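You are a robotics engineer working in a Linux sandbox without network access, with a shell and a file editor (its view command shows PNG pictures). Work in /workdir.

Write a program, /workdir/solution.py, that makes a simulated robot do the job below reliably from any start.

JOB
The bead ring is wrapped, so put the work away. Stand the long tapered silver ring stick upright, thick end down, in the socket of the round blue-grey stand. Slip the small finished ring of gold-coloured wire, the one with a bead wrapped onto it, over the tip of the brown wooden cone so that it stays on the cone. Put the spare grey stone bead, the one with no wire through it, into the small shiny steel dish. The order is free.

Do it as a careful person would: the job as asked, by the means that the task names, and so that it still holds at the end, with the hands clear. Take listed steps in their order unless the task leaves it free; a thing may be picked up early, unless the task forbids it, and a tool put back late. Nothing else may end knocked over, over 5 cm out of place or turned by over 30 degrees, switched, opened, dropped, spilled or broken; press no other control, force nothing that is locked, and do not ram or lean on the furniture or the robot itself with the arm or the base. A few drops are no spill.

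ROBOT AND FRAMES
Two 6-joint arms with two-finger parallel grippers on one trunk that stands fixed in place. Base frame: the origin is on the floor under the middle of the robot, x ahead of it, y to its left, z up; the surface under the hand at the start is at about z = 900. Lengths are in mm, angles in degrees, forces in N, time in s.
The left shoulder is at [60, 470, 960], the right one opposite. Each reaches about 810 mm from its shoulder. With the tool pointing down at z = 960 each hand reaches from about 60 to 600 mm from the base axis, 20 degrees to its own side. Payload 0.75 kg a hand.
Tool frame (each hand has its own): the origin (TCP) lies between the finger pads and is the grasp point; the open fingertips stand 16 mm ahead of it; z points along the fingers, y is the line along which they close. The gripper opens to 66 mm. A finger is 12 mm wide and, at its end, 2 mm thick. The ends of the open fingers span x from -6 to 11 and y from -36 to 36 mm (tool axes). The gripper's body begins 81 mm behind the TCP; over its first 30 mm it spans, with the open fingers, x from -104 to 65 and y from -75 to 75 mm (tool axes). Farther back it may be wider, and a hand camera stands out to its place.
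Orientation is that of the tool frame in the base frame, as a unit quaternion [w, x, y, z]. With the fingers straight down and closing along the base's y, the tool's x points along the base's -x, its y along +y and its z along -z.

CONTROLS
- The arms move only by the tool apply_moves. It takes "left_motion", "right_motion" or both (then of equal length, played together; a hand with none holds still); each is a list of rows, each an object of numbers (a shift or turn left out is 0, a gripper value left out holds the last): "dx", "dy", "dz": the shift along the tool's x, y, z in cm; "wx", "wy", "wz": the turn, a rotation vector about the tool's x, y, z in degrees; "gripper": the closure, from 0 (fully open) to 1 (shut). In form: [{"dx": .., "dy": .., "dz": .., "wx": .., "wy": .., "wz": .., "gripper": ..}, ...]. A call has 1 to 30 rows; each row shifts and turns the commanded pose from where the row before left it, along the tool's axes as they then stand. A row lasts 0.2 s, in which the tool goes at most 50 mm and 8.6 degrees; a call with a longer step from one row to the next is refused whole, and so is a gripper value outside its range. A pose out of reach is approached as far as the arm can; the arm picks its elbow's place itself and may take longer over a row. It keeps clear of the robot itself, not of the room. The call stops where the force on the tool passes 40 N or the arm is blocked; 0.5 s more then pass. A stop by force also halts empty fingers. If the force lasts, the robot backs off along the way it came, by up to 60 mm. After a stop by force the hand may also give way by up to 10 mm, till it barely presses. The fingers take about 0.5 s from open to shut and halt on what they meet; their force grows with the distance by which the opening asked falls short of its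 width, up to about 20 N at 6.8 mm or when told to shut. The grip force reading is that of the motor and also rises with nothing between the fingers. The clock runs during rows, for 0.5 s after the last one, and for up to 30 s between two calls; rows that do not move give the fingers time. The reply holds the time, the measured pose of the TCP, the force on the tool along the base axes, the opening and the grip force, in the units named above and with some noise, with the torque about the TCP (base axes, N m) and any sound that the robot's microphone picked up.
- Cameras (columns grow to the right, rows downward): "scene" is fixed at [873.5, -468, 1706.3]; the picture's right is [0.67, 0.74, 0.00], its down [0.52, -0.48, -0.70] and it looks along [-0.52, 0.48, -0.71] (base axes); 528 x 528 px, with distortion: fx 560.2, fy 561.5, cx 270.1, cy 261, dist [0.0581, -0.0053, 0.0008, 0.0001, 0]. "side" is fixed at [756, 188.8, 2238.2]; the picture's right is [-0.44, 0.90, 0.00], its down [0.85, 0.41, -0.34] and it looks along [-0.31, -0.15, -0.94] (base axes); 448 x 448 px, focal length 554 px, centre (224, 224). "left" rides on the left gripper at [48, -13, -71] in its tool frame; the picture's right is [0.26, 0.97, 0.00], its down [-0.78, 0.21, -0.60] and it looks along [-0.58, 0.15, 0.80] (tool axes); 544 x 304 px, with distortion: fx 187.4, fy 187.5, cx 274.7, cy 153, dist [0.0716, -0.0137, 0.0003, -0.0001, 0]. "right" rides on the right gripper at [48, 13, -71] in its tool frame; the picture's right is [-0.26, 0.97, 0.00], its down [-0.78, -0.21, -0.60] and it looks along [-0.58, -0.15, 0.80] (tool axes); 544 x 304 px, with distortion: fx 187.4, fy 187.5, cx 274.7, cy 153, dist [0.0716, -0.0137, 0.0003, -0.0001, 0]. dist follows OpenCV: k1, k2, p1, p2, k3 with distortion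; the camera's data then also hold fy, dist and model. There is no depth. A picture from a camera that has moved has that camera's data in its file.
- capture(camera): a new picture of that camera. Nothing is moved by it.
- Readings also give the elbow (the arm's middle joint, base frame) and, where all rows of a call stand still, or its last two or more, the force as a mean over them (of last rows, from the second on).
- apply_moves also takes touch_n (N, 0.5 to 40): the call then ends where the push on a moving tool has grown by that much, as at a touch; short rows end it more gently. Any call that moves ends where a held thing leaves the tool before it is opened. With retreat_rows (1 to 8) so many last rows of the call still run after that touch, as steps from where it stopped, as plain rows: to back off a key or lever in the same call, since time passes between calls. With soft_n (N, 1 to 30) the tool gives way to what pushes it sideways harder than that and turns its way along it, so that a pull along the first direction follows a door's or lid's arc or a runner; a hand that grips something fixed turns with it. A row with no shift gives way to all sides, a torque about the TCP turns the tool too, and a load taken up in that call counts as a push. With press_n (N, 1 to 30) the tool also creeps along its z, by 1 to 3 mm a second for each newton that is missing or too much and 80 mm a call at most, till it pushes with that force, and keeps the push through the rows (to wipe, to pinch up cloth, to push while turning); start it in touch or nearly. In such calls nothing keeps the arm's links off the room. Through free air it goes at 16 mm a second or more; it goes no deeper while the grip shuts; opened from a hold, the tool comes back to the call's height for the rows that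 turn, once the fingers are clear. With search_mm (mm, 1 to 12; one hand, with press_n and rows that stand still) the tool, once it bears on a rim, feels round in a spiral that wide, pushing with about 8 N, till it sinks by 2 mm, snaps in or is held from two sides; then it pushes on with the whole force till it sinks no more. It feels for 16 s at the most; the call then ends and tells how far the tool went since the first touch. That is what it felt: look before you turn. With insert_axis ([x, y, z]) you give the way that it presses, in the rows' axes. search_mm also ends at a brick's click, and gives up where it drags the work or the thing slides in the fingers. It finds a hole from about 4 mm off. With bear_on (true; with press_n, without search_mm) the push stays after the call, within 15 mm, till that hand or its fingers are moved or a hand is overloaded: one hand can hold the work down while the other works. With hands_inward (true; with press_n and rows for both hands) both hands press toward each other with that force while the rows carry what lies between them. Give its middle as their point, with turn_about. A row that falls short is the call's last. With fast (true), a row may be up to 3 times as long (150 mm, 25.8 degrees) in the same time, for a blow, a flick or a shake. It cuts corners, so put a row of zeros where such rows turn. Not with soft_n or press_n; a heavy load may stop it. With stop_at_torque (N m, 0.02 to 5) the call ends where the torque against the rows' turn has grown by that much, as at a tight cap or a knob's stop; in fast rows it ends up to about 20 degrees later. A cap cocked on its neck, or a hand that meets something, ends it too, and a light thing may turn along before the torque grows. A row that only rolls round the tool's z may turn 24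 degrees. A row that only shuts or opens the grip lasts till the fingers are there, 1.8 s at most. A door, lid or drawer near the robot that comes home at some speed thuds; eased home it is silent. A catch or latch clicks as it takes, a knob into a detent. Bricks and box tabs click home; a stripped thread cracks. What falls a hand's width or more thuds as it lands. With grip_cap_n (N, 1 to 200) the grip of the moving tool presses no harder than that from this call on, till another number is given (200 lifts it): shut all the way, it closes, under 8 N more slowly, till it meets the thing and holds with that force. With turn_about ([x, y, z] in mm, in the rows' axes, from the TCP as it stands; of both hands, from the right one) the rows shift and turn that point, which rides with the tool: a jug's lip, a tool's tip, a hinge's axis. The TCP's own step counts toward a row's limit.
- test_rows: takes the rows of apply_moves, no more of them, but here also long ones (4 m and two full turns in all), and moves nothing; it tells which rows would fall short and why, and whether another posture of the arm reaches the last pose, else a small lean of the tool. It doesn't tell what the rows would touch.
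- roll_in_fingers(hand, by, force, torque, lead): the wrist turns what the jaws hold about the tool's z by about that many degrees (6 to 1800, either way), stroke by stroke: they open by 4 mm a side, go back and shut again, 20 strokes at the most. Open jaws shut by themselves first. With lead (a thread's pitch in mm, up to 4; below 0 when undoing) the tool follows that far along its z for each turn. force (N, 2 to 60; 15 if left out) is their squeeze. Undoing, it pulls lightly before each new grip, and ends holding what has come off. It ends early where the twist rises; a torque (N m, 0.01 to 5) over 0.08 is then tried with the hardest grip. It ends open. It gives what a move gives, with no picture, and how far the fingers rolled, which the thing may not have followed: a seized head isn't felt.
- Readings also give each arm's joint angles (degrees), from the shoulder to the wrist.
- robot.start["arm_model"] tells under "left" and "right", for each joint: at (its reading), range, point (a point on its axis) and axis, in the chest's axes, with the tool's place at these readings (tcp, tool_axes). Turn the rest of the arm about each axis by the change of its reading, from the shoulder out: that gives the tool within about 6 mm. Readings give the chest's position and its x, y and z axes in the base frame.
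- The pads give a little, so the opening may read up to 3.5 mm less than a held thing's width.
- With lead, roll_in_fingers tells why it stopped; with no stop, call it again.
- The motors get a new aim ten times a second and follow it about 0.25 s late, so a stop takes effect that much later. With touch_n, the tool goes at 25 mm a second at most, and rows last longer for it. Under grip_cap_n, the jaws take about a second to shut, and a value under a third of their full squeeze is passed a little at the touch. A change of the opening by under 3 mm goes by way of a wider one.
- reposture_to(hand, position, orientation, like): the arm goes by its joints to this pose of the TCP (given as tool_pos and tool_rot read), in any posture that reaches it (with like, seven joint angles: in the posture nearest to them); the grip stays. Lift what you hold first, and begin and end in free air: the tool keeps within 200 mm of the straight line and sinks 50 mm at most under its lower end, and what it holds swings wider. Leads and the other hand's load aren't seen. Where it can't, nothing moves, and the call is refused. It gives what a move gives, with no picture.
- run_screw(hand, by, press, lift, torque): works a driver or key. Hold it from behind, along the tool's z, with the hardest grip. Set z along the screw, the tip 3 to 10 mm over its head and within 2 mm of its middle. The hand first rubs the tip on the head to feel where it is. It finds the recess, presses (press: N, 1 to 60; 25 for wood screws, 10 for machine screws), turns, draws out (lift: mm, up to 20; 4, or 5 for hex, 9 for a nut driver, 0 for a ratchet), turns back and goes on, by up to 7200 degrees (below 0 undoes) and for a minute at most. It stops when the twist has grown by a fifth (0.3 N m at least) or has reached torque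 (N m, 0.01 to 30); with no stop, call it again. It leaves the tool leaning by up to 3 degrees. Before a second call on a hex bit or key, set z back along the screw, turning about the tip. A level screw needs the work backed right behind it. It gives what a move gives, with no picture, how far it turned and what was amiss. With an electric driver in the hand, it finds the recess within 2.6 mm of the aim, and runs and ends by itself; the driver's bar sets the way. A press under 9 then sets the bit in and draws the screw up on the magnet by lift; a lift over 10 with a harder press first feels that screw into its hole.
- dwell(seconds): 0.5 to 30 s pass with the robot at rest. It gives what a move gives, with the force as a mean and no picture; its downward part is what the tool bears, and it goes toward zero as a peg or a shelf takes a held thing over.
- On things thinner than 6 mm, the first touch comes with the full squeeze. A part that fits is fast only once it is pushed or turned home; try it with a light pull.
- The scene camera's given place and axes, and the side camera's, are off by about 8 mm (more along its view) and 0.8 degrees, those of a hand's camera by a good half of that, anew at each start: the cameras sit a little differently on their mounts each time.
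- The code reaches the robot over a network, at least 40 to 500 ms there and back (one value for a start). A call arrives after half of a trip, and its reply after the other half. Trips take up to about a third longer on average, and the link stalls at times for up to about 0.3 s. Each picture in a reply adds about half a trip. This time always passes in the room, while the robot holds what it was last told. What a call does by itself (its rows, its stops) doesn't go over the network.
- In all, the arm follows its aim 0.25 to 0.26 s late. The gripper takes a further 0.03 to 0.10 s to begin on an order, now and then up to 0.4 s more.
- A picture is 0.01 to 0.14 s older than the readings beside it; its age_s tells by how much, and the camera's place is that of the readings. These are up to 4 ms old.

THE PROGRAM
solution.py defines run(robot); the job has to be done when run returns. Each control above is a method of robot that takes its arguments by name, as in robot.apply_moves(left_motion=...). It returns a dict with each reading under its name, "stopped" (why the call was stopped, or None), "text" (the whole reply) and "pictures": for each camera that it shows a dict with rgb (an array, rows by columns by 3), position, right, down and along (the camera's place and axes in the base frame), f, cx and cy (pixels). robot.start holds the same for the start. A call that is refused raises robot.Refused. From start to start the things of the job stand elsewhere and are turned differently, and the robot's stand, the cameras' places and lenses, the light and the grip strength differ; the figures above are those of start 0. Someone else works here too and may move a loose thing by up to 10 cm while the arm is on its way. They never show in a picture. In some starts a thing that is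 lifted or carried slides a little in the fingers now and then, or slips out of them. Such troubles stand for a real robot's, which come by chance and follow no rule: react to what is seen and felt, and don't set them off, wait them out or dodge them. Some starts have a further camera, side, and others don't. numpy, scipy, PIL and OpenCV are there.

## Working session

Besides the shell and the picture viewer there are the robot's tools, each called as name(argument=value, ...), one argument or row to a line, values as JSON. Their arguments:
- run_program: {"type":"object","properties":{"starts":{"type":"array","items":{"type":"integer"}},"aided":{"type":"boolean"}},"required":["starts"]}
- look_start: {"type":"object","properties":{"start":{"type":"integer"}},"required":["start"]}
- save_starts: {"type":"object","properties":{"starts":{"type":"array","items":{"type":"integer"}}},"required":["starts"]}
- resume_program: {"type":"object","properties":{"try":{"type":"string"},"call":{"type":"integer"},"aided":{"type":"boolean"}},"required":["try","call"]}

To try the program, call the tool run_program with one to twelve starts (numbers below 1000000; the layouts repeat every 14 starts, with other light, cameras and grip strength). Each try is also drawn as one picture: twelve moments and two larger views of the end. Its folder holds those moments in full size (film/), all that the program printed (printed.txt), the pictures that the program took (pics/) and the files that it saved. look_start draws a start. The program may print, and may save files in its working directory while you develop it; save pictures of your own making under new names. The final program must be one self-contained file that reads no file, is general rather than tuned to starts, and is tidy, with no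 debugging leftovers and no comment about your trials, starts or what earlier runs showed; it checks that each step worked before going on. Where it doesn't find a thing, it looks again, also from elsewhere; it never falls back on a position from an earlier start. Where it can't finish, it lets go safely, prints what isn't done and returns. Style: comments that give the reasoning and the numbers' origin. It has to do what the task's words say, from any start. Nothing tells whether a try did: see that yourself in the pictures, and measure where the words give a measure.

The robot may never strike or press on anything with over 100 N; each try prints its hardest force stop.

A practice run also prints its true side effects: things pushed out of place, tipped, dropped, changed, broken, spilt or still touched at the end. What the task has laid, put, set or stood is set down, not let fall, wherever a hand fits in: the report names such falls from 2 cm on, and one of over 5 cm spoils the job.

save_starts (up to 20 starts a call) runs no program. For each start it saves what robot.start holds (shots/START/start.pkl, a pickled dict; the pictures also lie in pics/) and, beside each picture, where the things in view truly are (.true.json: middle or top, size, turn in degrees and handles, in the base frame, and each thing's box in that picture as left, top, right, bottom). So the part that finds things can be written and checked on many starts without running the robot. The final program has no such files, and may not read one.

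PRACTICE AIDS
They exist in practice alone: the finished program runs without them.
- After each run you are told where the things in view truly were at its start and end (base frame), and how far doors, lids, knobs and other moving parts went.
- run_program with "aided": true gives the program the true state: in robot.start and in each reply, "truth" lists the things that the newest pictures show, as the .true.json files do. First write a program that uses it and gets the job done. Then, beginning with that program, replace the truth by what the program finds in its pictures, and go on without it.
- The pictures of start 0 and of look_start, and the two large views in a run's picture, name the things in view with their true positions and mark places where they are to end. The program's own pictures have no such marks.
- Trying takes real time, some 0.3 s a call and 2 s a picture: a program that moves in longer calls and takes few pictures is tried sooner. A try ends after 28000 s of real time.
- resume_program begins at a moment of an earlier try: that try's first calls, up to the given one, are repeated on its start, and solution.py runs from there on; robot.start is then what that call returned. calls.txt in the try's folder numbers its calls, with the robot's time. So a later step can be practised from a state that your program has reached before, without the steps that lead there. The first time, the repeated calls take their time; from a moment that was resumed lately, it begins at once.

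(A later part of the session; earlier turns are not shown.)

run_program(
  starts=[2,3,4,5,6,7,8,9,10,11,12,13],
  aided=true,
)

```text
start 2: the program ran to its end; ended at 2 s after 1 calls; force stops 0; side effects: none; picture: runs/011_start2/film.png
truly, at the start (base frame, mm): stone bead middle [466.0, -262.0, 903.0], turned 144.0 degrees; weighing dish middle [417.0, -363.0, 915.0], turned 9.0 degrees; wrapped bead ring middle [304.0, 69.0, 904.0], turned 20.0 degrees; ring cone middle [471.0, 121.0, 939.0], turned 177.0 degrees; ring stick middle [645.0, -161.0, 910.0], turned -90.0 degrees; ring stick stand socket top [360.0, -20.0, 912.0], turned -90.0 degrees; ring stick stand middle [360.0, -20.0, 930.0], turned -90.0 degrees
truly, at the end (base frame, mm): stone bead middle [466.0, -262.0, 903.0], turned 144.0 degrees; weighing dish middle [417.0, -363.0, 915.0], turned 9.0 degrees; wrapped bead ring middle [304.0, 69.0, 904.0], turned 20.0 degrees; ring cone middle [471.0, 121.0, 939.0], turned 177.0 degrees; ring stick middle [645.0, -161.0, 910.0], turned -90.0 degrees; ring stick stand socket top [360.0, -20.0, 912.0], turned -90.0 degrees; ring stick stand middle [360.0, -20.0, 930.0], turned -90.0 degrees
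  0 r t=0 travel<park            to=[ 300. -470. 1150.] err=[  3.9 287.3 -34.9] res=[ 49.7  25.1 -19.9   0.   -4.5  49.6] sag=[0. 0. 0. 0. 0. 0.] f=[-0.  1.  0.] gap=66.1
Traceback (most recent call last):
  File "solution.py", line 1369, in run
    try: _run(Spy(robot))
         ~~~~^^^^^^^^^^^^
  File "solution.py", line 1263, in run
    attempt(bench, Bench.inspect, name, arm)
    ~~~~~~~^^^^^^^^^^^^^^^^^^^^^^^^^^^^^^^^^
  File "solution.py", line 1236, in attempt
    return step(bench, *arguments)
  File "solution.py", line 823, in inspect
    self.park(self.other(eyes))
    ~~~~~~~~~^^^^^^^^^^^^^^^^^^
  File "solution.py", line 870, in park
    arm.travel(pose(arm.shoulder + PARK) @ aim(0), speed=8)
    ~~~~~~~~~~^^^^^^^^^^^^^^^^^^^^^^^^^^^^^^^^^^^^^^^^^^^^^
  File "solution.py", line 641, in travel
    self.follow(path)
    ~~~~~~~~~~~^^^^^^
  File "solution.py", line 1335, in follow
    try: _follow(self, path, **kw)
         ~~~~~~~^^^^^^^^^^^^^^^^^^
  File "solution.py", line 601, in follow
    self.send(rows, **options)
    ~~~~~~~~~^^^^^^^^^^^^^^^^^
  File "solution.py", line 576, in send
    reply = self.bench.robot.apply_moves(**{self.side + '_motion': rows[i:i + 30]}, **options)
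  File "solution.py", line 1283, in f
    r = getattr(s._r, n)(**kw); LOG.append((n, kw, r)); s.t = r.get('time', s.t)
Refused: -0.0015151515151514694 is not a number from 0 to 1

left mount [0. 0. 0. 0. 0. 0.] [2.6 2.8 5.3 0.4 0.4 0.4]
left offsets [0. 0. 0. 0. 0. 0.] [0.6 0.6 0.6 2.5 2.  4.5]
left play [0. 0. 0. 0. 0. 0.] [0.12 0.2  0.2  0.35 0.35 0.45]
right mount [0. 0. 0. 0. 0. 0.] [2.6 2.8 5.3 0.4 0.4 0.4]
right offsets [0. 0. 0. 0. 0. 0.] [0.6 0.6 0.6 2.5 2.  4.5]
right play [0. 0. 0. 0. 0. 0.] [0.12 0.2  0.2  0.35 0.35 0.45]
CPU 2.72909194

start 3: the program ran to its end; ended at 350 s after 139 calls; force stops 0; side effects: none; picture: runs/011_start3/film.png
truly, at the start (base frame, mm): stone bead middle [388.0, -265.0, 903.0], turned 177.0 degrees; weighing dish middle [457.0, -388.0, 915.0], turned -176.0 degrees; wrapped bead ring middle [273.0, 142.0, 904.0], turned 138.0 degrees; ring cone middle [438.0, 170.0, 939.0], turned -166.0 degrees; ring stick middle [645.0, -211.0, 910.0], turned -90.0 degrees; ring stick stand socket top [360.0, -70.0, 912.0], turned -90.0 degrees; wire tail middle [249.0, 129.0, 903.0], turned 139.0 degrees; ring stick stand middle [360.0, -70.0, 930.0], turned -90.0 degrees
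truly, at the end (base frame, mm): weighing dish middle [457.0, -388.0, 915.0], turned -176.0 degrees; wrapped bead ring middle [435.0, 173.0, 942.0], turned 134.0 degrees; ring cone middle [438.0, 170.0, 939.0], turned -166.0 degrees; ring stick middle [360.0, -70.0, 1057.0], turned -44.0 degrees; ring stick stand socket top [360.0, -70.0, 912.0], turned -90.0 degrees; rawhide mallet middle [563.0, 541.0, 919.0], turned 86.0 degrees; steel bench block middle [630.0, 350.0, 909.0], turned -82.0 degrees
truly, parts that move: rings drawer slides from 0 (shut) to 340 (open) mm: 0 at the start, 0 to 0 on the way, 0 at the end; pliers drawer slides from 0 (shut) to 340 (open) mm: 0 at the start, 0 to 0 on the way, 0 at the end; chain-nose pliers handle turns from 34 (shut) to 0 (open) degrees: 34 at the start, 34 to 34 on the way, 34 at the end; wire nippers handle turns from 20 (shut) to 0 (open) degrees: 20 at the start, 20 to 20 on the way, 20 at the end; green ring box lid turns from 0 (shut) to 95 (open) degrees: -0 at the start, -0 to -0 on the way, -0 at the end
 line<push              to=[ 353.  -84. 1021.] err=[-1.   1.5  7.4] res=[-0.1 -0.5 -0.3 -0.6 -0.3 -0.3] sag=[-0.4 -0.7 -0.1 -0.8 -0.5  1.1] f=[ 1.  5. -1.] gap=21.3
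  LOOK 132 l ('stand', 'stick') ok 0.6s stand:0.81 [m0 d0.2 n95 r0.21] raised_stick:0.72 [m11 d2.2 n120 r0.49]
   OFFSET [  1.58  -0.18 -46.03] axis [-0.42 -0.37 57.3 ] held [   3.83    2.65   11.32  179.9    -2.93 -182.88] stand [356.68 -72.42 899.98]
133 r t=331 put_stick<attempt      to=[ 353.  -84. 1027.] err=[-0.4  0.3 -0.1] res=[ 0.   0.   0.  -0.2  0.1  0.2] sag=[-0.4 -0.7 -0.1 -0.8 -0.5  1.1] f=[-1.  0. -5.] gap=21.3
134 r GRIP (66,) gap=66.0 gf=0.1 tip=[ 362.7  -70.7 1025.1]
135 r t=335 line<put_stick         to=[ 311. -140. 1024.] err=[-1.4  0.6  4.4] res=[ 0.1 -0.4 -0.  -0.4 -0.4  0.6] sag=[-0.4 -0.5 -0.  -0.6 -0.2  0.7] f=[ 0.  1. -4.] gap=66.0
136 r t=342 travel<park            to=[ 301. -470. 1150.] err=[-2.8 -4.8  2. ] res=[-1.2 -0.9  0.3  0.1 -0.2 -0. ] sag=[ 0.2  0.1 -0.2 -0.6 -0.1  0.7] f=[ 6. -2.  9.] gap=66.0
137 l t=344 travel<watch           to=[ 306.   20. 1051.] err=[-0.9 -0.7 -0.8] res=[ 0.2  0.1  0.  -0.1  0.1 -0. ] sag=[ 0.1 -0.3 -0.3  0.1 -0.2 -0.1] f=[-0.  0. -4.] gap=65.8
  LOOK 138 l ('stand',) ok 0.4s stand:0.77 [m0 d0.8 n97 r0.21]
   FINDS [-4.36 -3.4  -2.82  0.   -0.02 -0.45] 0.75
   STANDS [-4.36 -3.4  -2.82  0.   -0.02 -0.45] 0.7477765191574187
139 l t=350 travel<park            to=[ 300.  470. 1151.] err=[-0.2  2.1  0.8] res=[-1.6 -0.3  0.1  1.4 -0.2 -1.5] sag=[ 0.7 -0.1 -0.4 -0.5 -0.   0.5] f=[ 0.  2. -3.] gap=65.8
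left mount [ 0.93  1.04 -1.08  0.22  0.09 -0.01] [0.51 0.44 0.48 0.25 0.27 0.12]
left offsets [-0.69  0.36 -0.23  1.54  2.12 -1.23] [0.17 0.25 0.35 0.26 0.33 0.35]
left play [-0.  0.  0. -0.  0.  0.] [0.12 0.2  0.2  0.35 0.35 0.45]
right mount [  2.42   1.3  -10.71   0.26  -0.83  -0.04] [0.51 0.47 0.61 0.23 0.25 0.14]
right offsets [ 2.98 -0.16  0.56 -7.7  -0.51  1.4 ] [0.17 0.23 0.34 0.21 0.26 0.34]
right play [-0. -0.  0.  0.  0.  0.] [0.12 0.2  0.2  0.35 0.35 0.45]
cone [432.58 168.6  900.21   0.     0.     0.  ] [1.39 1.29 0.28 0.   0.   0.  ]
stand [356.59 -72.39 899.98   0.     0.     0.  ] [1.74 1.51 0.28 0.   0.   0.  ]
stick [ 357.38  -73.17 1023.77 -157.41  -89.51 -149.27] [0. 0. 0. 0. 0. 0.]
dish [ 455.22 -391.09  899.93   -0.      0.      0.  ] [1.67 1.46 0.29 0.   0.   0.  ]
bead [ 456.25 -394.54  911.42    0.04    0.56   10.47] [0. 0. 0. 0. 0. 0.]
ring [422.81 177.65 954.74  -1.93 -10.19 137.39] [0. 0. 0. 0. 0. 0.]
CPU 66.232024275

start 4: the program ran to its end; ended at 305 s after 114 calls; force stops 0; side effects: none; picture: runs/011_start4/film.png
truly, at the start (base frame, mm): stone bead middle [428.0, -210.0, 903.0], turned 122.0 degrees; weighing dish middle [300.0, -263.0, 915.0], turned -173.0 degrees; wrapped bead ring middle [369.0, 254.0, 904.0], turned -116.0 degrees; ring cone middle [438.0, 187.0, 939.0], turned 106.0 degrees; ring stick middle [645.0, -111.0, 910.0], turned -90.0 degrees; ring stick stand socket top [360.0, 30.0, 912.0], turned -90.0 degrees; ring stick stand middle [360.0, 30.0, 930.0], turned -90.0 degrees
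truly, at the end (base frame, mm): stone bead middle [301.0, -262.0, 907.0], turned -139.0 degrees; weighing dish middle [300.0, -263.0, 915.0], turned -173.0 degrees; wrapped bead ring middle [434.0, 189.0, 943.0], turned 149.0 degrees; ring cone middle [437.0, 187.0, 939.0], turned 106.0 degrees; ring stick middle [360.0, 30.0, 1057.0], turned -39.0 degrees; ring stick stand socket top [360.0, 30.0, 912.0], turned -90.0 degrees; wire tail middle [414.0, 172.0, 937.0], turned 147.0 degrees; steel bench block middle [630.0, 450.0, 909.0], turned -82.0 degrees; rawhide mallet middle [563.0, 641.0, 919.0], turned 86.0 degrees; measuring drawer middle [456.0, -645.0, 767.0], slid to 0.0 (shut 0.0, open 340.0)
truly, parts that move: rings drawer slides from 0 (shut) to 340 (open) mm: 0 at the start, 0 to 0 on the way, 0 at the end; wire nippers handle turns from 20 (shut) to 0 (open) degrees: 20 at the start, 20 to 20 on the way, 20 at the end; measuring drawer slides from 0 (shut) to 340 (open) mm: 0 at the start, 0 to 0 on the way, 0 at the end
err=[0.6 0.3 2.4] res=[-0.1 -0.2 -0.2 -0.1  0.3  0.1] sag=[-0.1 -0.5 -0.   0.1 -0.4 -0. ] f=[-2. -0. -4.] gap=21.9
  LOOK 107 l ('stand', 'stick') ok 1.3s stand:0.74 [m0 d0.2 n87 r0.25] cone:0.75 [m0 d0.1 n69 r0.28] raised_stick:0.67 [m17 d5.9 n88 r0.73]
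   OFFSET [ -0.81  -0.51 -54.85] axis [ 1.16  0.31 57.29] held [   3.45    0.34   10.71  179.65   -2.18 -178.97] stand [356.83  32.3  900.1 ]
108 r t=286 put_stick<attempt      to=[ 353.   23. 1019.] err=[0.6 0.1 0. ] res=[ 0.   0.  -0.1  0.   0.2  0.2] sag=[-0.1 -0.5 -0.   0.1 -0.4 -0. ] f=[-2. -0. -5.] gap=21.9
109 r GRIP (66,) gap=66.0 gf=0.0 tip=[ 363.5   36.3 1016.5]
110 r t=290 line<put_stick         to=[ 318.  -37. 1021.] err=[ 2.1 -0.   2.4] res=[-0.   0.1 -0.3  0.5 -0.3 -0.5] sag=[-0.  -0.6  0.2 -0.2 -0.2  0.3] f=[ 2.  3. -2.] gap=66.0
111 r t=297 travel<park            to=[ 301. -470. 1151.] err=[-2.4 -1.8 -0.9] res=[-1.1 -0.7  0.7  0.8 -0.2 -0.1] sag=[ 0.6 -0.2 -0.2 -0.7 -0.1  0.3] f=[ 1. -1. -2.] gap=66.0
112 l t=300 travel<watch           to=[ 298.  119. 1050.] err=[-0.9 -0.6  0.8] res=[ 0.2 -0.2  0.1 -0.1 -0.2 -0. ] sag=[ 0.1  0.1 -0.3  0.1  0.1  0.2] f=[ 2. -3.  0.] gap=65.8
  LOOK 113 l ('stand',) ok 0.7s stand:0.76 [m0 d0.3 n94 r0.32] cone:0.73 [m0 d0.3 n58 r0.24]
   FINDS [-2.41 -1.16 -0.62  0.   -0.28  0.16] 0.77
   STANDS [-2.41 -1.16 -0.62  0.   -0.28  0.16] 0.7664707484320783
114 l t=305 travel<park            to=[ 300.  470. 1150.] err=[-0.4  0.7 -1.5] res=[-1.1 -0.   0.4  1.2 -0.1 -0.9] sag=[ 0.7  0.1 -0.5 -0.5  0.2  0.7] f=[-4. -2. -7.] gap=65.8
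left mount [ 0.09  4.68 -1.65 -0.13  0.04  0.21] [0.42 0.38 0.5  0.21 0.22 0.12]
left offsets [-0.54 -0.32  0.42  0.37  1.04  8.56] [0.17 0.22 0.28 0.24 0.29 0.33]
left play [ 0. -0.  0.  0. -0. -0.] [0.12 0.2  0.2  0.35 0.35 0.45]
right mount [-1.97  3.52 -8.97  0.12  0.01 -0.15] [0.45 0.42 0.55 0.19 0.22 0.13]
right offsets [ 0.7  -0.21  0.39 -0.71 -0.46  0.18] [0.14 0.24 0.34 0.21 0.25 0.35]
right play [-0.  0.  0.  0.  0.  0.] [0.12 0.2  0.2  0.35 0.35 0.45]
cone [434.34 189.72 900.12   0.     0.     0.  ] [1.14 1.18 0.26 0.   0.   0.  ]
stand [356.91  32.16 900.1    0.     0.     0.  ] [1.28 1.16 0.26 0.   0.   0.  ]
dish [ 298.52 -261.32  899.85    0.      0.      0.  ] [1.53 1.31 0.28 0.   0.   0.  ]
stick [ 358.62   32.42 1015.43   43.3   -88.77   15.69] [0. 0. 0. 0. 0. 0.]
bead [ 300.83 -259.33  913.17   -0.56   -0.7    40.06] [0. 0. 0. 0. 0. 0.]
ring [423.51 196.66 954.11  -4.17  -8.88 148.47] [0. 0. 0. 0. 0. 0.]
CPU 57.030072074

start 5: the program ran to its end; ended at 1 s after 1 calls; force stops 0; side effects: none; picture: runs/011_start5/film.png
truly, at the start (base frame, mm): stone bead middle [304.0, -139.0, 903.0], turned -79.0 degrees; weighing dish middle [347.0, -366.0, 915.0], turned 91.0 degrees; wrapped bead ring middle [301.0, 119.0, 904.0], turned 74.0 degrees; ring cone middle [424.0, 191.0, 939.0], turned 7.0 degrees; ring stick middle [645.0, -161.0, 910.0], turned -90.0 degrees; ring stick stand socket top [360.0, -20.0, 912.0], turned -90.0 degrees; ring stick stand middle [360.0, -20.0, 930.0], turned -90.0 degrees
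truly, at the end (base frame, mm): stone bead middle [304.0, -139.0, 903.0], turned -79.0 degrees; weighing dish middle [347.0, -366.0, 915.0], turned 91.0 degrees; wrapped bead ring middle [301.0, 119.0, 904.0], turned 74.0 degrees; ring cone middle [424.0, 191.0, 939.0], turned 7.0 degrees; ring stick middle [645.0, -161.0, 910.0], turned -90.0 degrees; ring stick stand socket top [360.0, -20.0, 912.0], turned -90.0 degrees; ring stick stand middle [360.0, -20.0, 930.0], turned -90.0 degrees
  0 r t=0 travel<park            to=[ 300. -470. 1150.] err=[  9.  296.9 -34.4] res=[ 50.   27.3 -23.    0.   -3.7  49.9] sag=[0. 0. 0. 0. 0. 0.] f=[ 1. -1. -0.] gap=66.1
Traceback (most recent call last):
  File "solution.py", line 1369, in run
    try: _run(Spy(robot))
         ~~~~^^^^^^^^^^^^
  File "solution.py", line 1263, in run
    attempt(bench, Bench.inspect, name, arm)
    ~~~~~~~^^^^^^^^^^^^^^^^^^^^^^^^^^^^^^^^^
  File "solution.py", line 1236, in attempt
    return step(bench, *arguments)
  File "solution.py", line 823, in inspect
    self.park(self.other(eyes))
    ~~~~~~~~~^^^^^^^^^^^^^^^^^^
  File "solution.py", line 870, in park
    arm.travel(pose(arm.shoulder + PARK) @ aim(0), speed=8)
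    ~~~~~~~~~~^^^^^^^^^^^^^^^^^^^^^^^^^^^^^^^^^^^^^^^^^^^^^
  File "solution.py", line 641, in travel
    self.follow(path)
    ~~~~~~~~~~~^^^^^^
  File "solution.py", line 1335, in follow
    try: _follow(self, path, **kw)
         ~~~~~~~^^^^^^^^^^^^^^^^^^
  File "solution.py", line 601, in follow
    self.send(rows, **options)
    ~~~~~~~~~^^^^^^^^^^^^^^^^^
  File "solution.py", line 576, in send
    reply = self.bench.robot.apply_moves(**{self.side + '_motion': rows[i:i + 30]}, **options)
  File "solution.py", line 1283, in f
    r = getattr(s._r, n)(**kw); LOG.append((n, kw, r)); s.t = r.get('time', s.t)
Refused: -0.0015151515151514694 is not a number from 0 to 1

left mount [0. 0. 0. 0. 0. 0.] [2.6 2.8 5.3 0.4 0.4 0.4]
left offsets [0. 0. 0. 0. 0. 0.] [0.6 0.6 0.6 2.5 2.  4.5]
left play [0. 0. 0. 0. 0. 0.] [0.12 0.2  0.2  0.35 0.35 0.45]
right mount [0. 0. 0. 0. 0. 0.] [2.6 2.8 5.3 0.4 0.4 0.4]
right offsets [0. 0. 0. 0. 0. 0.] [0.6 0.6 0.6 2.5 2.  4.5]
right play [0. 0. 0. 0. 0. 0.] [0.12 0.2  0.2  0.35 0.35 0.45]
CPU 1.900577303

start 6: the program ran to its end; ended at 317 s after 130 calls; force stops 0; side effects: none; picture: runs/011_start6/film.png
truly, at the start (base frame, mm): stone bead middle [382.0, -163.0, 903.0], turned 133.0 degrees; weighing dish middle [473.0, -393.0, 915.0], turned -168.0 degrees; wrapped bead ring middle [386.0, 133.0, 904.0], turned -111.0 degrees; ring cone middle [481.0, -12.0, 939.0], turned -1.0 degrees; ring stick middle [645.0, -161.0, 910.0], turned -90.0 degrees; ring stick stand socket top [360.0, -20.0, 912.0], turned -90.0 degrees; ring stick stand middle [360.0, -20.0, 930.0], turned -90.0 degrees; rawhide mallet middle [563.0, 591.0, 919.0], turned 86.0 degrees; steel bench block middle [630.0, 400.0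, 909.0], turned -82.0 degrees; green ring box lid middle [720.0, 540.0, 932.0], turned to -0.0 degrees (shut 0.0, open 95.0); ring box middle [720.0, 540.0, 912.0], turned -90.0 degrees
truly, at the end (base frame, mm): stone bead middle [472.0, -394.0, 907.0], turned -173.0 degrees; weighing dish middle [473.0, -393.0, 915.0], turned -168.0 degrees; wrapped bead ring middle [478.0, -10.0, 944.0], turned 135.0 degrees; ring cone middle [481.0, -12.0, 939.0], turned -1.0 degrees; ring stick middle [361.0, -20.0, 1057.0], turned -42.0 degrees; ring stick stand socket top [360.0, -20.0, 912.0], turned -90.0 degrees; rawhide mallet middle [563.0, 591.0, 919.0], turned 86.0 degrees; steel bench block middle [630.0, 400.0, 909.0], turned -82.0 degrees
truly, parts that move: green ring box lid turns from 0 (shut) to 95 (open) degrees: -0 at the start, -0 to -0 on the way, -0 at the end; measuring drawer slides from 0 (shut) to 340 (open) mm: 0 at the start, 0 to 0 on the way, 0 at the end; finishing drawer slides from 0 (shut) to 340 (open) mm: 0 at the start, 0 to 0 on the way, 0 at the end; chain-nose pliers handle turns from 34 (shut) to 0 (open) degrees: 34 at the start, 34 to 34 on the way, 34 at the end; wire nippers handle turns from 20 (shut) to 0 (open) degrees: 20 at the start, 20 to 20 on the way, 20 at the end
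=[ 356.  -35. 1021.] err=[0.  0.1 3.1] res=[-0.1 -0.2 -0.1 -0.2 -0.1  0.2] sag=[-0.  -0.5 -0.  -0.1 -0.7  0.3] f=[-1. -2. -3.] gap=22.0
  LOOK 123 l ('stand', 'stick') ok 1.5s stand:0.80 [m0 d0.1 n99 r0.25] cone:0.88 [m0 d0.1 n89 r0.35] raised_stick:0.69 [m1 d0.8 n103 r0.45]
   OFFSET [  0.62   0.49 -49.02] axis [-0.06 -0.42 57.3 ] held [  2.7    0.02  11.21 179.76  -2.08 179.82] stand [361.92 -25.66 900.16]
124 r t=298 put_stick<attempt      to=[ 356.  -35. 1023.] err=[-0.1  0.   0.4] res=[0. 0. 0. 0. 0. 0.] sag=[-0.  -0.5 -0.  -0.1 -0.7  0.3] f=[-1. -1. -3.] gap=22.0
125 r GRIP (66,) gap=65.7 gf=0.0 tip=[ 365.5  -21.5 1021.4]
126 r t=303 line<put_stick         to=[ 317.  -93. 1022.] err=[0.1 1.2 2.5] res=[-0.2  0.2 -0.3 -0.8 -0.6  0.6] sag=[ 0.1 -0.6  0.1  0.4 -0.4 -0. ] f=[ 2.  6. -7.] gap=65.7
127 r t=309 travel<park            to=[ 301. -470. 1150.] err=[1.1 1.9 0.1] res=[-0.4 -0.  -0.   1.  -0.3 -0.3] sag=[ 0.3 -0.6  0.1 -0.2 -0.2  0.1] f=[ 2. -1. -2.] gap=65.7
128 l t=312 travel<watch           to=[ 307.   64. 1051.] err=[-0.9 -0.8 -1.8] res=[ 0.2  0.2  0.2 -0.2 -0.2 -0. ] sag=[-0.3 -0.7 -0.4  1.1  0.  -0.3] f=[ 0. -0. -4.] gap=66.0
  LOOK 129 l ('stand',) ok 0.7s stand:0.80 [m0 d1.4 n94 r0.26] cone:0.87 [m0 d0.6 n88 r0.34]
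   FINDS [-2.9  -1.66 -2.06  0.   -1.5   1.37] 0.71
   STANDS [-2.9  -1.66 -2.06  0.   -1.5   1.37] 0.7106048997034682
130 l t=317 travel<park            to=[ 301.  469. 1150.] err=[-2.2 -2.3  5. ] res=[-0.4 -0.8 -0.3  1.1  0.1 -0.5] sag=[-0.1 -0.2 -0.2  0.5 -0.   0. ] f=[-2.  2. -5.] gap=66.0
left mount [-5.98 -2.14 -3.44 -0.03  0.25 -0.2 ] [0.47 0.48 0.81 0.21 0.24 0.14]
left offsets [ 0.63  0.26 -0.51 -0.   -1.09 -1.  ] [0.15 0.25 0.35 0.29 0.31 0.42]
left play [-0. -0.  0. -0.  0. -0.] [0.12 0.2  0.2  0.35 0.35 0.45]
right mount [ 3.33 -3.15 -3.14  0.46 -0.28  0.33] [0.4  0.34 0.44 0.16 0.21 0.12]
right offsets [ 1.    0.4  -0.45 -4.9   0.91  3.02] [0.16 0.19 0.28 0.18 0.2  0.27]
right play [-0.  0.  0.  0.  0.  0.] [0.12 0.2  0.2  0.35 0.35 0.45]
dish [ 472.62 -401.43  899.93   -0.     -0.      0.  ] [1.35 1.31 0.29 0.   0.   0.  ]
stand [361.99 -25.74 900.18  -0.     0.     0.  ] [1.34 1.23 0.26 0.   0.   0.  ]
cone [483.9  -19.32 900.09   0.     0.     0.  ] [1.41 1.27 0.25 0.   0.   0.  ]
stick [ 362.51  -25.86 1021.28  155.32  -89.57  -99.79] [0. 0. 0. 0. 0. 0.]
bead [ 472.84 -402.72  915.31    0.22   -0.33    7.35] [0. 0. 0. 0. 0. 0.]
ring [476.4  -10.34 957.68   2.7  -12.43 134.21] [0. 0. 0. 0. 0. 0.]
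CPU 60.176354839

start 7: the program ran to its end; ended at 268 s after 100 calls; force stops 0; side effects: none; picture: runs/011_start7/film.png
truly, at the start (base frame, mm): stone bead middle [441.0, -371.0, 903.0], turned 132.0 degrees; weighing dish middle [315.0, -342.0, 915.0], turned 15.0 degrees; wrapped bead ring middle [315.0, 105.0, 904.0], turned -99.0 degrees; ring cone middle [437.0, 197.0, 939.0], turned 20.0 degrees; ring stick middle [645.0, -161.0, 910.0], turned -90.0 degrees; ring stick stand socket top [360.0, -20.0, 912.0], turned -90.0 degrees; wire tail middle [339.0, 92.0, 903.0], turned -97.0 degrees; ring stick stand middle [360.0, -20.0, 930.0], turned -90.0 degrees
truly, at the end (base frame, mm): stone bead middle [315.0, -341.0, 907.0], turned -152.0 degrees; weighing dish middle [315.0, -342.0, 915.0], turned 15.0 degrees; wrapped bead ring middle [315.0, 105.0, 904.0], turned -99.0 degrees; ring cone middle [389.0, 148.0, 939.0], turned 17.0 degrees; ring stick middle [360.0, -20.0, 1057.0], turned -41.0 degrees; ring stick stand socket top [360.0, -20.0, 912.0], turned -90.0 degrees; rawhide mallet middle [563.0, 591.0, 919.0], turned 86.0 degrees; steel bench block middle [630.0, 400.0, 909.0], turned -82.0 degrees
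truly, parts that move: rings drawer slides from 0 (shut) to 340 (open) mm: 0 at the start, 0 to 0 on the way, 0 at the end; wire nippers handle turns from 20 (shut) to 0 (open) degrees: 20 at the start, 20 to 20 on the way, 20 at the end; chain-nose pliers handle turns from 34 (shut) to 0 (open) degrees: 34 at the start, 34 to 34 on the way, 34 at the end
 line<push              to=[ 362.  -29. 1021.] err=[ 1.3 -0.   2.4] res=[-0.1 -0.1 -0.2 -0.1 -0.1 -0.3] sag=[ 0.1 -0.2 -0.  -0.1 -0.8  0.2] f=[ 1. -2. -3.] gap=21.3
  LOOK 93 l ('stand', 'stick') ok 1.0s stand:0.76 [m0 d0.3 n81 r0.28] raised_stick:0.72 [m6 d2.1 n114 r0.46]
   OFFSET [  2.24  -1.4  -50.7 ] axis [-0.06  0.11 57.3 ] held [   3.14    2.97    8.84  179.79   -3.93 -183.12] stand [363.79 -19.96 900.07]
 94 r t=249 put_stick<attempt      to=[ 363.  -30. 1022.] err=[ 0.4  0.2 -0. ] res=[-0.1  0.   0.  -0.2  0.1  0.1] sag=[ 0.1 -0.2 -0.  -0.1 -0.8  0.2] f=[ 0. -0. -2.] gap=21.3
 95 r GRIP (66,) gap=66.0 gf=0.1 tip=[ 372.8  -16.4 1021.3]
 96 r t=254 line<put_stick         to=[ 324.  -87. 1020.] err=[-0.4  1.5  4.1] res=[-0.  -0.1 -0.3 -0.3 -0.2  0.3] sag=[ 0.1 -0.2  0.2  0.1 -0.7 -0. ] f=[1. 0. 0.] gap=66.0
 97 r t=260 travel<park            to=[ 301. -470. 1150.] err=[ 0.6  0.6 -2.2] res=[-0.8 -0.2  0.6  1.1 -0.7 -0.8] sag=[ 0.5 -0.1 -0.2 -0.5 -0.3  0.5] f=[-0.  1. -2.] gap=66.0
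 98 l t=263 travel<watch           to=[ 309.   69. 1050.] err=[-0.3 -0.8  0.4] res=[ 0.2  0.  -0.  -0.3 -0.1  0. ] sag=[ 0.2  0.  -0.4  0.1  0.3  0.1] f=[ 1.  2. -3.] gap=66.2
  LOOK 99 l ('stand',) ok 0.4s stand:0.80 [m0 d0.9 n82 r0.32]
   FINDS [-2.05 -0.08  0.05  0.   -1.25  1.62] 0.74
   STANDS [-2.05 -0.08  0.05  0.   -1.25  1.62] 0.7441804707572809
100 l t=268 travel<park            to=[ 301.  470. 1150.] err=[-1.5  0.6 -1.2] res=[-1.5 -0.2  0.3  1.6  0.1 -1. ] sag=[ 0.8  0.1 -0.6 -0.5  0.3  0.7] f=[-0. -0. -2.] gap=66.2
left mount [-0.55  7.6   3.02 -0.29 -0.06  0.  ] [0.48 0.42 0.48 0.25 0.26 0.12]
left offsets [-0.55 -0.17 -0.01  1.66 -1.2   1.12] [0.2  0.28 0.4  0.28 0.34 0.45]
left play [-0. -0.  0. -0.  0.  0.] [0.12 0.2  0.2  0.35 0.35 0.45]
right mount [ 2.72 -2.95 -4.63 -0.04 -0.18  0.12] [0.49 0.43 0.49 0.24 0.25 0.12]
right offsets [-0.08 -0.53  0.52  1.2  -1.49  0.78] [0.18 0.23 0.32 0.23 0.27 0.41]
right play [-0. -0.  0.  0.  0.  0.] [0.12 0.2  0.2  0.35 0.35 0.45]
cone [393.54 145.69 900.08  -0.     0.     0.  ] [1.67 1.44 0.29 0.   0.   0.  ]
stand [363.99 -20.23 900.06   0.     0.     0.  ] [1.89 1.59 0.29 0.   0.   0.  ]
stick [ 365.79  -20.79 1019.51  -75.35  -89.78  130.84] [0. 0. 0. 0. 0. 0.]
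dish [ 315.73 -340.91  899.9     0.     -0.      0.  ] [1.93 1.49 0.29 0.   0.   0.  ]
bead [ 320.55 -339.91  911.09   -0.22   -0.52   26.88] [0. 0. 0. 0. 0. 0.]
ring [317.08  92.54 905.5    0.   -10.   -97.78] [1.58 1.37 0.3  0.   0.   0.86]
CPU 47.713701834

start 8: the program ran to its end; ended at 278 s after 110 calls; force stops 0; side effects: none; picture: runs/011_start8/film.png
truly, at the start (base frame, mm): stone bead middle [270.0, -311.0, 903.0], turned -52.0 degrees; weighing dish middle [427.0, -350.0, 915.0], turned 38.0 degrees; wrapped bead ring middle [268.0, 71.0, 904.0], turned -129.0 degrees; ring cone middle [470.0, 54.0, 939.0], turned -41.0 degrees; ring stick middle [645.0, -211.0, 910.0], turned -90.0 degrees; ring stick stand socket top [360.0, -70.0, 912.0], turned -90.0 degrees; ring stick stand middle [360.0, -70.0, 930.0], turned -90.0 degrees; rawhide mallet middle [563.0, 541.0, 919.0], turned 86.0 degrees; steel bench block middle [630.0, 350.0, 909.0], turned -82.0 degrees
truly, at the end (base frame, mm): weighing dish middle [427.0, -350.0, 915.0], turned 38.0 degrees; wrapped bead ring middle [515.0, 74.0, 943.0], turned 138.0 degrees; ring cone middle [517.0, 72.0, 939.0], turned -35.0 degrees; ring stick middle [360.0, -70.0, 1057.0], turned -44.0 degrees; ring stick stand socket top [360.0, -70.0, 912.0], turned -90.0 degrees; rawhide mallet middle [563.0, 541.0, 919.0], turned 86.0 degrees; steel bench block middle [630.0, 350.0, 909.0], turned -82.0 degrees
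truly, parts that move: wire nippers handle turns from 20 (shut) to 0 (open) degrees: 20 at the start, 20 to 20 on the way, 20 at the end
err=[ 0.1 -0.3  2.8] res=[-0.1 -0.1 -0.  -0.3 -0.3 -0. ] sag=[ 0.  -0.5 -0.1 -0.1 -0.6  0.5] f=[-3. -2. -5.] gap=21.9
  LOOK 103 l ('stand', 'stick') ok 1.0s stand:0.79 [m0 d0.1 n99 r0.27] cone:0.84 [m0 d0.2 n83 r0.28] raised_stick:0.71 [m3 d2.0 n107 r0.45]
   OFFSET [  0.96  -0.06 -49.88] axis [-0.28 -0.19 57.3 ] held [  2.55   0.43  11.05 179.66  -1.3  180.01] stand [362.68 -72.71 900.18]
104 r t=259 put_stick<attempt      to=[ 357.  -82. 1022.] err=[ 0.1 -0.   0.6] res=[ 0.  -0.1  0.   0.1  0.1  0. ] sag=[ 0.  -0.5 -0.1 -0.1 -0.6  0.5] f=[-1. -3. -4.] gap=21.9
105 r GRIP (66,) gap=65.5 gf=0.0 tip=[ 366.5  -68.5 1020.6]
106 r t=264 line<put_stick         to=[ 314. -137. 1023.] err=[-0.8  0.7  5.3] res=[ 0.1 -0.4 -0.2  0.  -0.4  0.3] sag=[-0.  -0.3  0.  -0.1 -0.3  0.3] f=[-1.  4. -4.] gap=65.5
107 r t=270 travel<park            to=[ 301. -470. 1151.] err=[-0.8 -0.9 -0.3] res=[-0.6 -0.3  0.4  0.6 -0.3 -0.3] sag=[ 0.3 -0.1 -0.2 -0.4 -0.2  0.5] f=[-3.  0. -5.] gap=65.5
108 l t=272 travel<watch           to=[ 312.   19. 1050.] err=[-0.3 -0.7 -0. ] res=[ 0.1  0.1 -0.2 -0.   0.2 -0. ] sag=[-0.2 -1.2  0.1  0.8 -0.4 -0.4] f=[ 2. -7.  1.] gap=65.8
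  LOOK 109 l ('stand',) ok 0.7s stand:0.81 [m0 d0.2 n94 r0.26] cone:0.84 [m0 d0.7 n84 r0.31]
   FINDS [-1.78 -0.93 -0.58  0.   -0.98  0.95] 0.74
   STANDS [-1.78 -0.93 -0.58  0.   -0.98  0.95] 0.7367112952495443
110 l t=278 travel<park            to=[ 300.  470. 1150.] err=[-3.1 -2.1  3.7] res=[ 0.  -1.   0.1  0.6 -0.1 -0. ] sag=[-0.2 -0.6  0.1  0.5 -0.3 -0.4] f=[ 0. -0.  0.] gap=65.8
left mount [-2.54 -3.81 -3.53  0.44  0.12  0.05] [0.42 0.41 0.49 0.22 0.22 0.12]
left offsets [ 1.3  -0.01 -0.22 -1.63 -2.87 -3.13] [0.17 0.24 0.36 0.24 0.33 0.4 ]
left play [ 0. -0. -0.  0.  0. -0.] [0.12 0.2  0.2  0.35 0.35 0.45]
right mount [-2.79 -0.31 -3.65  0.6  -0.11 -0.05] [0.48 0.4  0.46 0.21 0.25 0.12]
right offsets [-0.63 -0.04 -0.32 -0.36  1.38 -0.48] [0.17 0.23 0.32 0.22 0.24 0.33]
right play [-0.  0.  0.  0.  0.  0.] [0.12 0.2  0.2  0.35 0.35 0.45]
cone [523.69  67.01 899.87  -0.     0.     0.  ] [1.47 1.4  0.27 0.   0.   0.  ]
stand [362.76 -72.91 900.2   -0.    -0.     0.  ] [1.57 1.35 0.27 0.   0.   0.  ]
stick [ 363.4   -73.03 1020.52  179.91  -89.69 -127.6 ] [0. 0. 0. 0. 0. 0.]
dish [ 425.21 -354.86  899.94    0.      0.      0.  ] [1.69 1.45 0.28 0.   0.   0.  ]
bead [ 426.29 -352.66  910.78   -0.01    0.47   17.13] [0. 0. 0. 0. 0. 0.]
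ring [512.96  75.71 945.91  -2.82  15.65 138.57] [0. 0. 0. 0. 0. 0.]
CPU 54.047680176

start 9: the program ran to its end; ended at 303 s after 112 calls; force stops 0; side effects: none; picture: runs/011_start9/film.png
truly, at the start (base frame, mm): stone bead middle [438.0, -281.0, 903.0], turned 134.0 degrees; weighing dish middle [309.0, -332.0, 915.0], turned 85.0 degrees; wrapped bead ring middle [339.0, 165.0, 904.0], turned 167.0 degrees; ring cone middle [467.0, 85.0, 939.0], turned 80.0 degrees; ring stick middle [645.0, -161.0, 910.0], turned -90.0 degrees; ring stick stand socket top [360.0, -20.0, 912.0], turned -90.0 degrees; ring stick stand middle [360.0, -20.0, 930.0], turned -90.0 degrees; rawhide mallet middle [563.0, 591.0, 919.0], turned 86.0 degrees; steel bench block middle [630.0, 400.0, 909.0], turned -82.0 degrees; green ring box lid middle [720.0, 540.0, 932.0], turned to -0.0 degrees (shut 0.0, open 95.0); ring box middle [720.0, 540.0, 912.0], turned -90.0 degrees
truly, at the end (base frame, mm): stone bead middle [307.0, -332.0, 907.0], turned -155.0 degrees; weighing dish middle [309.0, -332.0, 915.0], turned 85.0 degrees; wrapped bead ring middle [464.0, 87.0, 943.0], turned 140.0 degrees; ring cone middle [467.0, 85.0, 939.0], turned 80.0 degrees; ring stick middle [360.0, -20.0, 1057.0], turned -38.0 degrees; ring stick stand socket top [360.0, -20.0, 912.0], turned -90.0 degrees; rawhide mallet middle [563.0, 591.0, 919.0], turned 86.0 degrees; steel bench block middle [630.0, 400.0, 909.0], turned -82.0 degrees
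truly, parts that move: green ring box lid turns from 0 (shut) to 95 (open) degrees: -0 at the start, -0 to -0 on the way, -0 at the end; wire nippers handle turns from 20 (shut) to 0 (open) degrees: 20 at the start, 20 to 20 on the way, 20 at the end
22.] err=[ 2.3 -1.   1.8] res=[-0.2 -0.1 -0.2  0.3 -0.1 -0.9] sag=[ 0.1 -0.4 -0.1  0.2 -0.7 -0.1] f=[0. 0. 1.] gap=21.3
  LOOK 105 l ('stand', 'stick') ok 1.0s stand:0.87 [m0 d0.2 n97 r0.26] cone:0.89 [m0 d0.2 n81 r0.30] raised_stick:0.74 [m14 d2.8 n108 r0.72]
   OFFSET [  3.92  -3.35 -52.27] axis [-0.11  0.53 57.3 ] held [   4.3     3.23    7.67  179.92   -3.88 -181.  ] stand [366.57 -19.29 900.14]
106 r t=283 put_stick<attempt      to=[ 369.  -30. 1022.] err=[-0.   0.2 -0.3] res=[0.  0.  0.  0.1 0.  0.1] sag=[ 0.1 -0.4 -0.1  0.2 -0.7 -0.1] f=[-3. -4. -4.] gap=21.3
107 r GRIP (66,) gap=66.1 gf=0.1 tip=[ 378.2  -16.1 1020.2]
108 r t=288 line<put_stick         to=[ 328.  -86. 1019.] err=[1.3 0.6 5.6] res=[ 0.  -0.3 -0.4  0.3 -0.1 -0.2] sag=[ 0.1 -0.2  0.1  0.  -0.6 -0. ] f=[ 1.  0. -2.] gap=66.1
109 r t=294 travel<park            to=[ 302. -471. 1150.] err=[-0.1 -1.5  0.1] res=[-1.  -0.3  0.2  0.7 -0.3 -0.9] sag=[ 0.6 -0.  -0.1 -0.4 -0.5  0.6] f=[-2.  2. -4.] gap=66.1
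110 l t=297 travel<watch           to=[ 311.   69. 1051.] err=[-1.5 -0.5 -1.4] res=[ 0.2  0.   0.2  0.1 -0.2 -0. ] sag=[-0.2 -0.8 -0.1  0.9 -0.1 -0.3] f=[ 1. -6. -1.] gap=66.2
  LOOK 111 l ('stand',) ok 0.6s stand:0.81 [m0 d0.7 n96 r0.19] cone:0.92 [m1 d0.8 n83 r0.28]
   FINDS [ 1.06  3.03  2.88  0.    1.43 -2.26] 0.79
   STANDS [ 1.06  3.03  2.88  0.    1.43 -2.26] 0.7895769265492266
112 l t=303 travel<park            to=[ 300.  469. 1151.] err=[-2.3 -2.4  3.5] res=[-0.2 -0.8  0.1  0.8 -0.2 -0.1] sag=[-0.1 -0.4 -0.1  0.4 -0.  -0.2] f=[ 2. -0.  2.] gap=66.2
left mount [-0.07 -0.28 -1.32 -0.29  0.15  0.01] [0.47 0.42 0.49 0.24 0.25 0.12]
left offsets [-0.37  0.17 -0.2   0.18 -1.16 -2.81] [0.19 0.23 0.33 0.27 0.34 0.37]
left play [-0.  0.  0. -0. -0. -0.] [0.12 0.2  0.2  0.35 0.35 0.45]
right mount [ 3.72  2.89  1.7   0.37 -0.29  0.4 ] [0.47 0.46 0.48 0.27 0.26 0.12]
right offsets [ 0.82 -0.41  0.21 -1.49 -2.57  0.5 ] [0.19 0.24 0.35 0.26 0.33 0.48]
right play [-0. -0.  0.  0.  0.  0.] [0.12 0.2  0.2  0.35 0.35 0.45]
stand [366.64 -19.5  900.15  -0.    -0.     0.  ] [1.7  1.34 0.26 0.   0.   0.  ]
cone [473.83  85.64 899.92  -0.     0.     0.  ] [1.44 1.41 0.26 0.   0.   0.  ]
stick [ 370.47  -21.57 1017.96  -45.47  -89.61  100.37] [0. 0. 0. 0. 0. 0.]
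dish [ 313.85 -332.2   899.9     0.      0.      0.  ] [2.   1.46 0.29 0.   0.   0.  ]
bead [ 314.07 -332.37  909.01    0.05   -0.25   26.05] [0. 0. 0. 0. 0. 0.]
ring [463.07  92.81 952.49  -0.83  -0.35 139.48] [0. 0. 0. 0. 0. 0.]
CPU 49.788273086

start 10: the program ran to its end; ended at 274 s after 103 calls; force stops 0; side effects: none; picture: runs/011_start10/film.png
truly, at the start (base frame, mm): stone bead middle [360.0, -69.0, 903.0], turned -169.0 degrees; weighing dish middle [460.0, -332.0, 915.0], turned -102.0 degrees; wrapped bead ring middle [245.0, 267.0, 904.0], turned 84.0 degrees; ring cone middle [465.0, 120.0, 939.0], turned -98.0 degrees; ring stick middle [645.0, -61.0, 910.0], turned -90.0 degrees; ring stick stand socket top [360.0, 80.0, 912.0], turned -90.0 degrees; ring stick stand middle [360.0, 80.0, 930.0], turned -90.0 degrees
truly, at the end (base frame, mm): stone bead middle [459.0, -332.0, 907.0], turned -165.0 degrees; weighing dish middle [460.0, -332.0, 915.0], turned -102.0 degrees; wrapped bead ring middle [245.0, 267.0, 904.0], turned 83.0 degrees; ring cone middle [465.0, 120.0, 939.0], turned -98.0 degrees; ring stick middle [360.0, 80.0, 1057.0], turned -36.0 degrees; ring stick stand socket top [360.0, 80.0, 912.0], turned -90.0 degrees; steel bench block middle [630.0, 500.0, 909.0], turned -82.0 degrees; measuring drawer middle [456.0, -595.0, 767.0], slid to 0.0 (shut 0.0, open 340.0); rawhide mallet middle [563.0, 691.0, 919.0], turned 86.0 degrees
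truly, parts that move: measuring drawer slides from 0 (shut) to 340 (open) mm: 0 at the start, 0 to 0 on the way, 0 at the end; wire nippers handle turns from 20 (shut) to 0 (open) degrees: 20 at the start, 20 to 20 on the way, 20 at the end; chain-nose pliers handle turns from 34 (shut) to 0 (open) degrees: 34 at the start, 34 to 34 on the way, 34 at the end
  67. 1022.] err=[-0.3  0.5  3.2] res=[-0.1 -0.2 -0.2 -0.1  0.2  0. ] sag=[-0.  -0.5 -0.1 -0.4 -0.4  0.4] f=[2. 2. 0.] gap=21.7
  LOOK 96 l ('stand', 'stick') ok 1.4s stand:0.83 [m0 d0.1 n95 r0.20] cone:0.84 [m0 d0.0 n78 r0.25] raised_stick:0.77 [m3 d1.4 n128 r0.58]
   OFFSET [  0.31   0.38 -49.25] axis [ 0.06 -0.06 57.3 ] held [  3.84   0.4   10.84 179.87  -2.24 180.11] stand [363.82  76.57 900.1 ]
 97 r t=256 put_stick<attempt      to=[ 360.   67. 1025.] err=[-0.7  0.3 -0.7] res=[ 0.   0.   0.  -0.1  0.1  0. ] sag=[-0.  -0.5 -0.1 -0.4 -0.4  0.4] f=[-2. -4. -4.] gap=21.7
 98 r GRIP (66,) gap=65.9 gf=0.1 tip=[ 367.4   81.8 1021.9]
 99 r t=260 line<put_stick         to=[ 325.    6. 1024.] err=[-0.5  0.9  1.7] res=[ 0.1  0.  -0.2  0.2 -0.2 -0.1] sag=[-0.1 -0.5 -0.  -0.5 -0.2  0.5] f=[ 4.  5. -5.] gap=65.9
100 r t=266 travel<park            to=[ 301. -470. 1151.] err=[-3.4 -4.2  1.2] res=[-1.5 -0.7  0.3  0.6  0.1 -0.6] sag=[ 0.5 -0.1 -0.2 -0.9 -0.3  0.9] f=[2. 1. 2.] gap=65.9
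101 l t=269 travel<watch           to=[ 300.  160. 1050.] err=[-1.  -1.1  1.1] res=[ 0.2 -0.1 -0.1  0.2  0.  -0.2] sag=[ 0.2  0.3 -0.4 -0.6 -0.1  0.5] f=[-2.  2. -6.] gap=65.6
  LOOK 102 l ('stand',) ok 0.6s stand:0.84 [m0 d0.2 n97 r0.18] cone:0.81 [m0 d0.1 n76 r0.21]
   FINDS [ 1.48  3.69  2.99  0.    1.76 -2.19] 0.78
   STANDS [ 1.48  3.69  2.99  0.    1.76 -2.19] 0.7816258468237857
103 l t=274 travel<park            to=[ 300.  470. 1150.] err=[ 1.6  3.7 -0.9] res=[-1.3  0.2 -0.   0.5 -0.1 -0.4] sag=[ 0.8  0.2 -0.4 -0.9 -0.   0.8] f=[-0.  0. -0.] gap=65.6
left mount [-0.45 -0.62 -6.16  0.   -0.36 -0.58] [0.44 0.4  0.52 0.2  0.22 0.12]
left offsets [-0.92 -0.12  0.13  3.28 -1.41 -0.26] [0.19 0.22 0.27 0.24 0.27 0.35]
left play [-0. -0.  0.  0.  0. -0.] [0.12 0.2  0.2  0.35 0.35 0.45]
right mount [-1.78 -1.21  3.37  0.08 -0.39  0.24] [0.4  0.35 0.4  0.2  0.22 0.11]
right offsets [-0.14 -0.63  1.06 -0.96 -1.11 -1.47] [0.13 0.24 0.36 0.19 0.23 0.31]
right play [0. 0. 0. 0. 0. 0.] [0.12 0.2  0.2  0.35 0.35 0.45]
stand [363.84  76.54 900.1   -0.     0.     0.  ] [1.33 1.27 0.24 0.   0.   0.  ]
cone [469.36 116.16 899.9    0.     0.     0.  ] [1.35 1.33 0.24 0.   0.   0.  ]
stick [ 364.27   76.93 1020.44   36.16  -89.92   24.62] [0. 0. 0. 0. 0. 0.]
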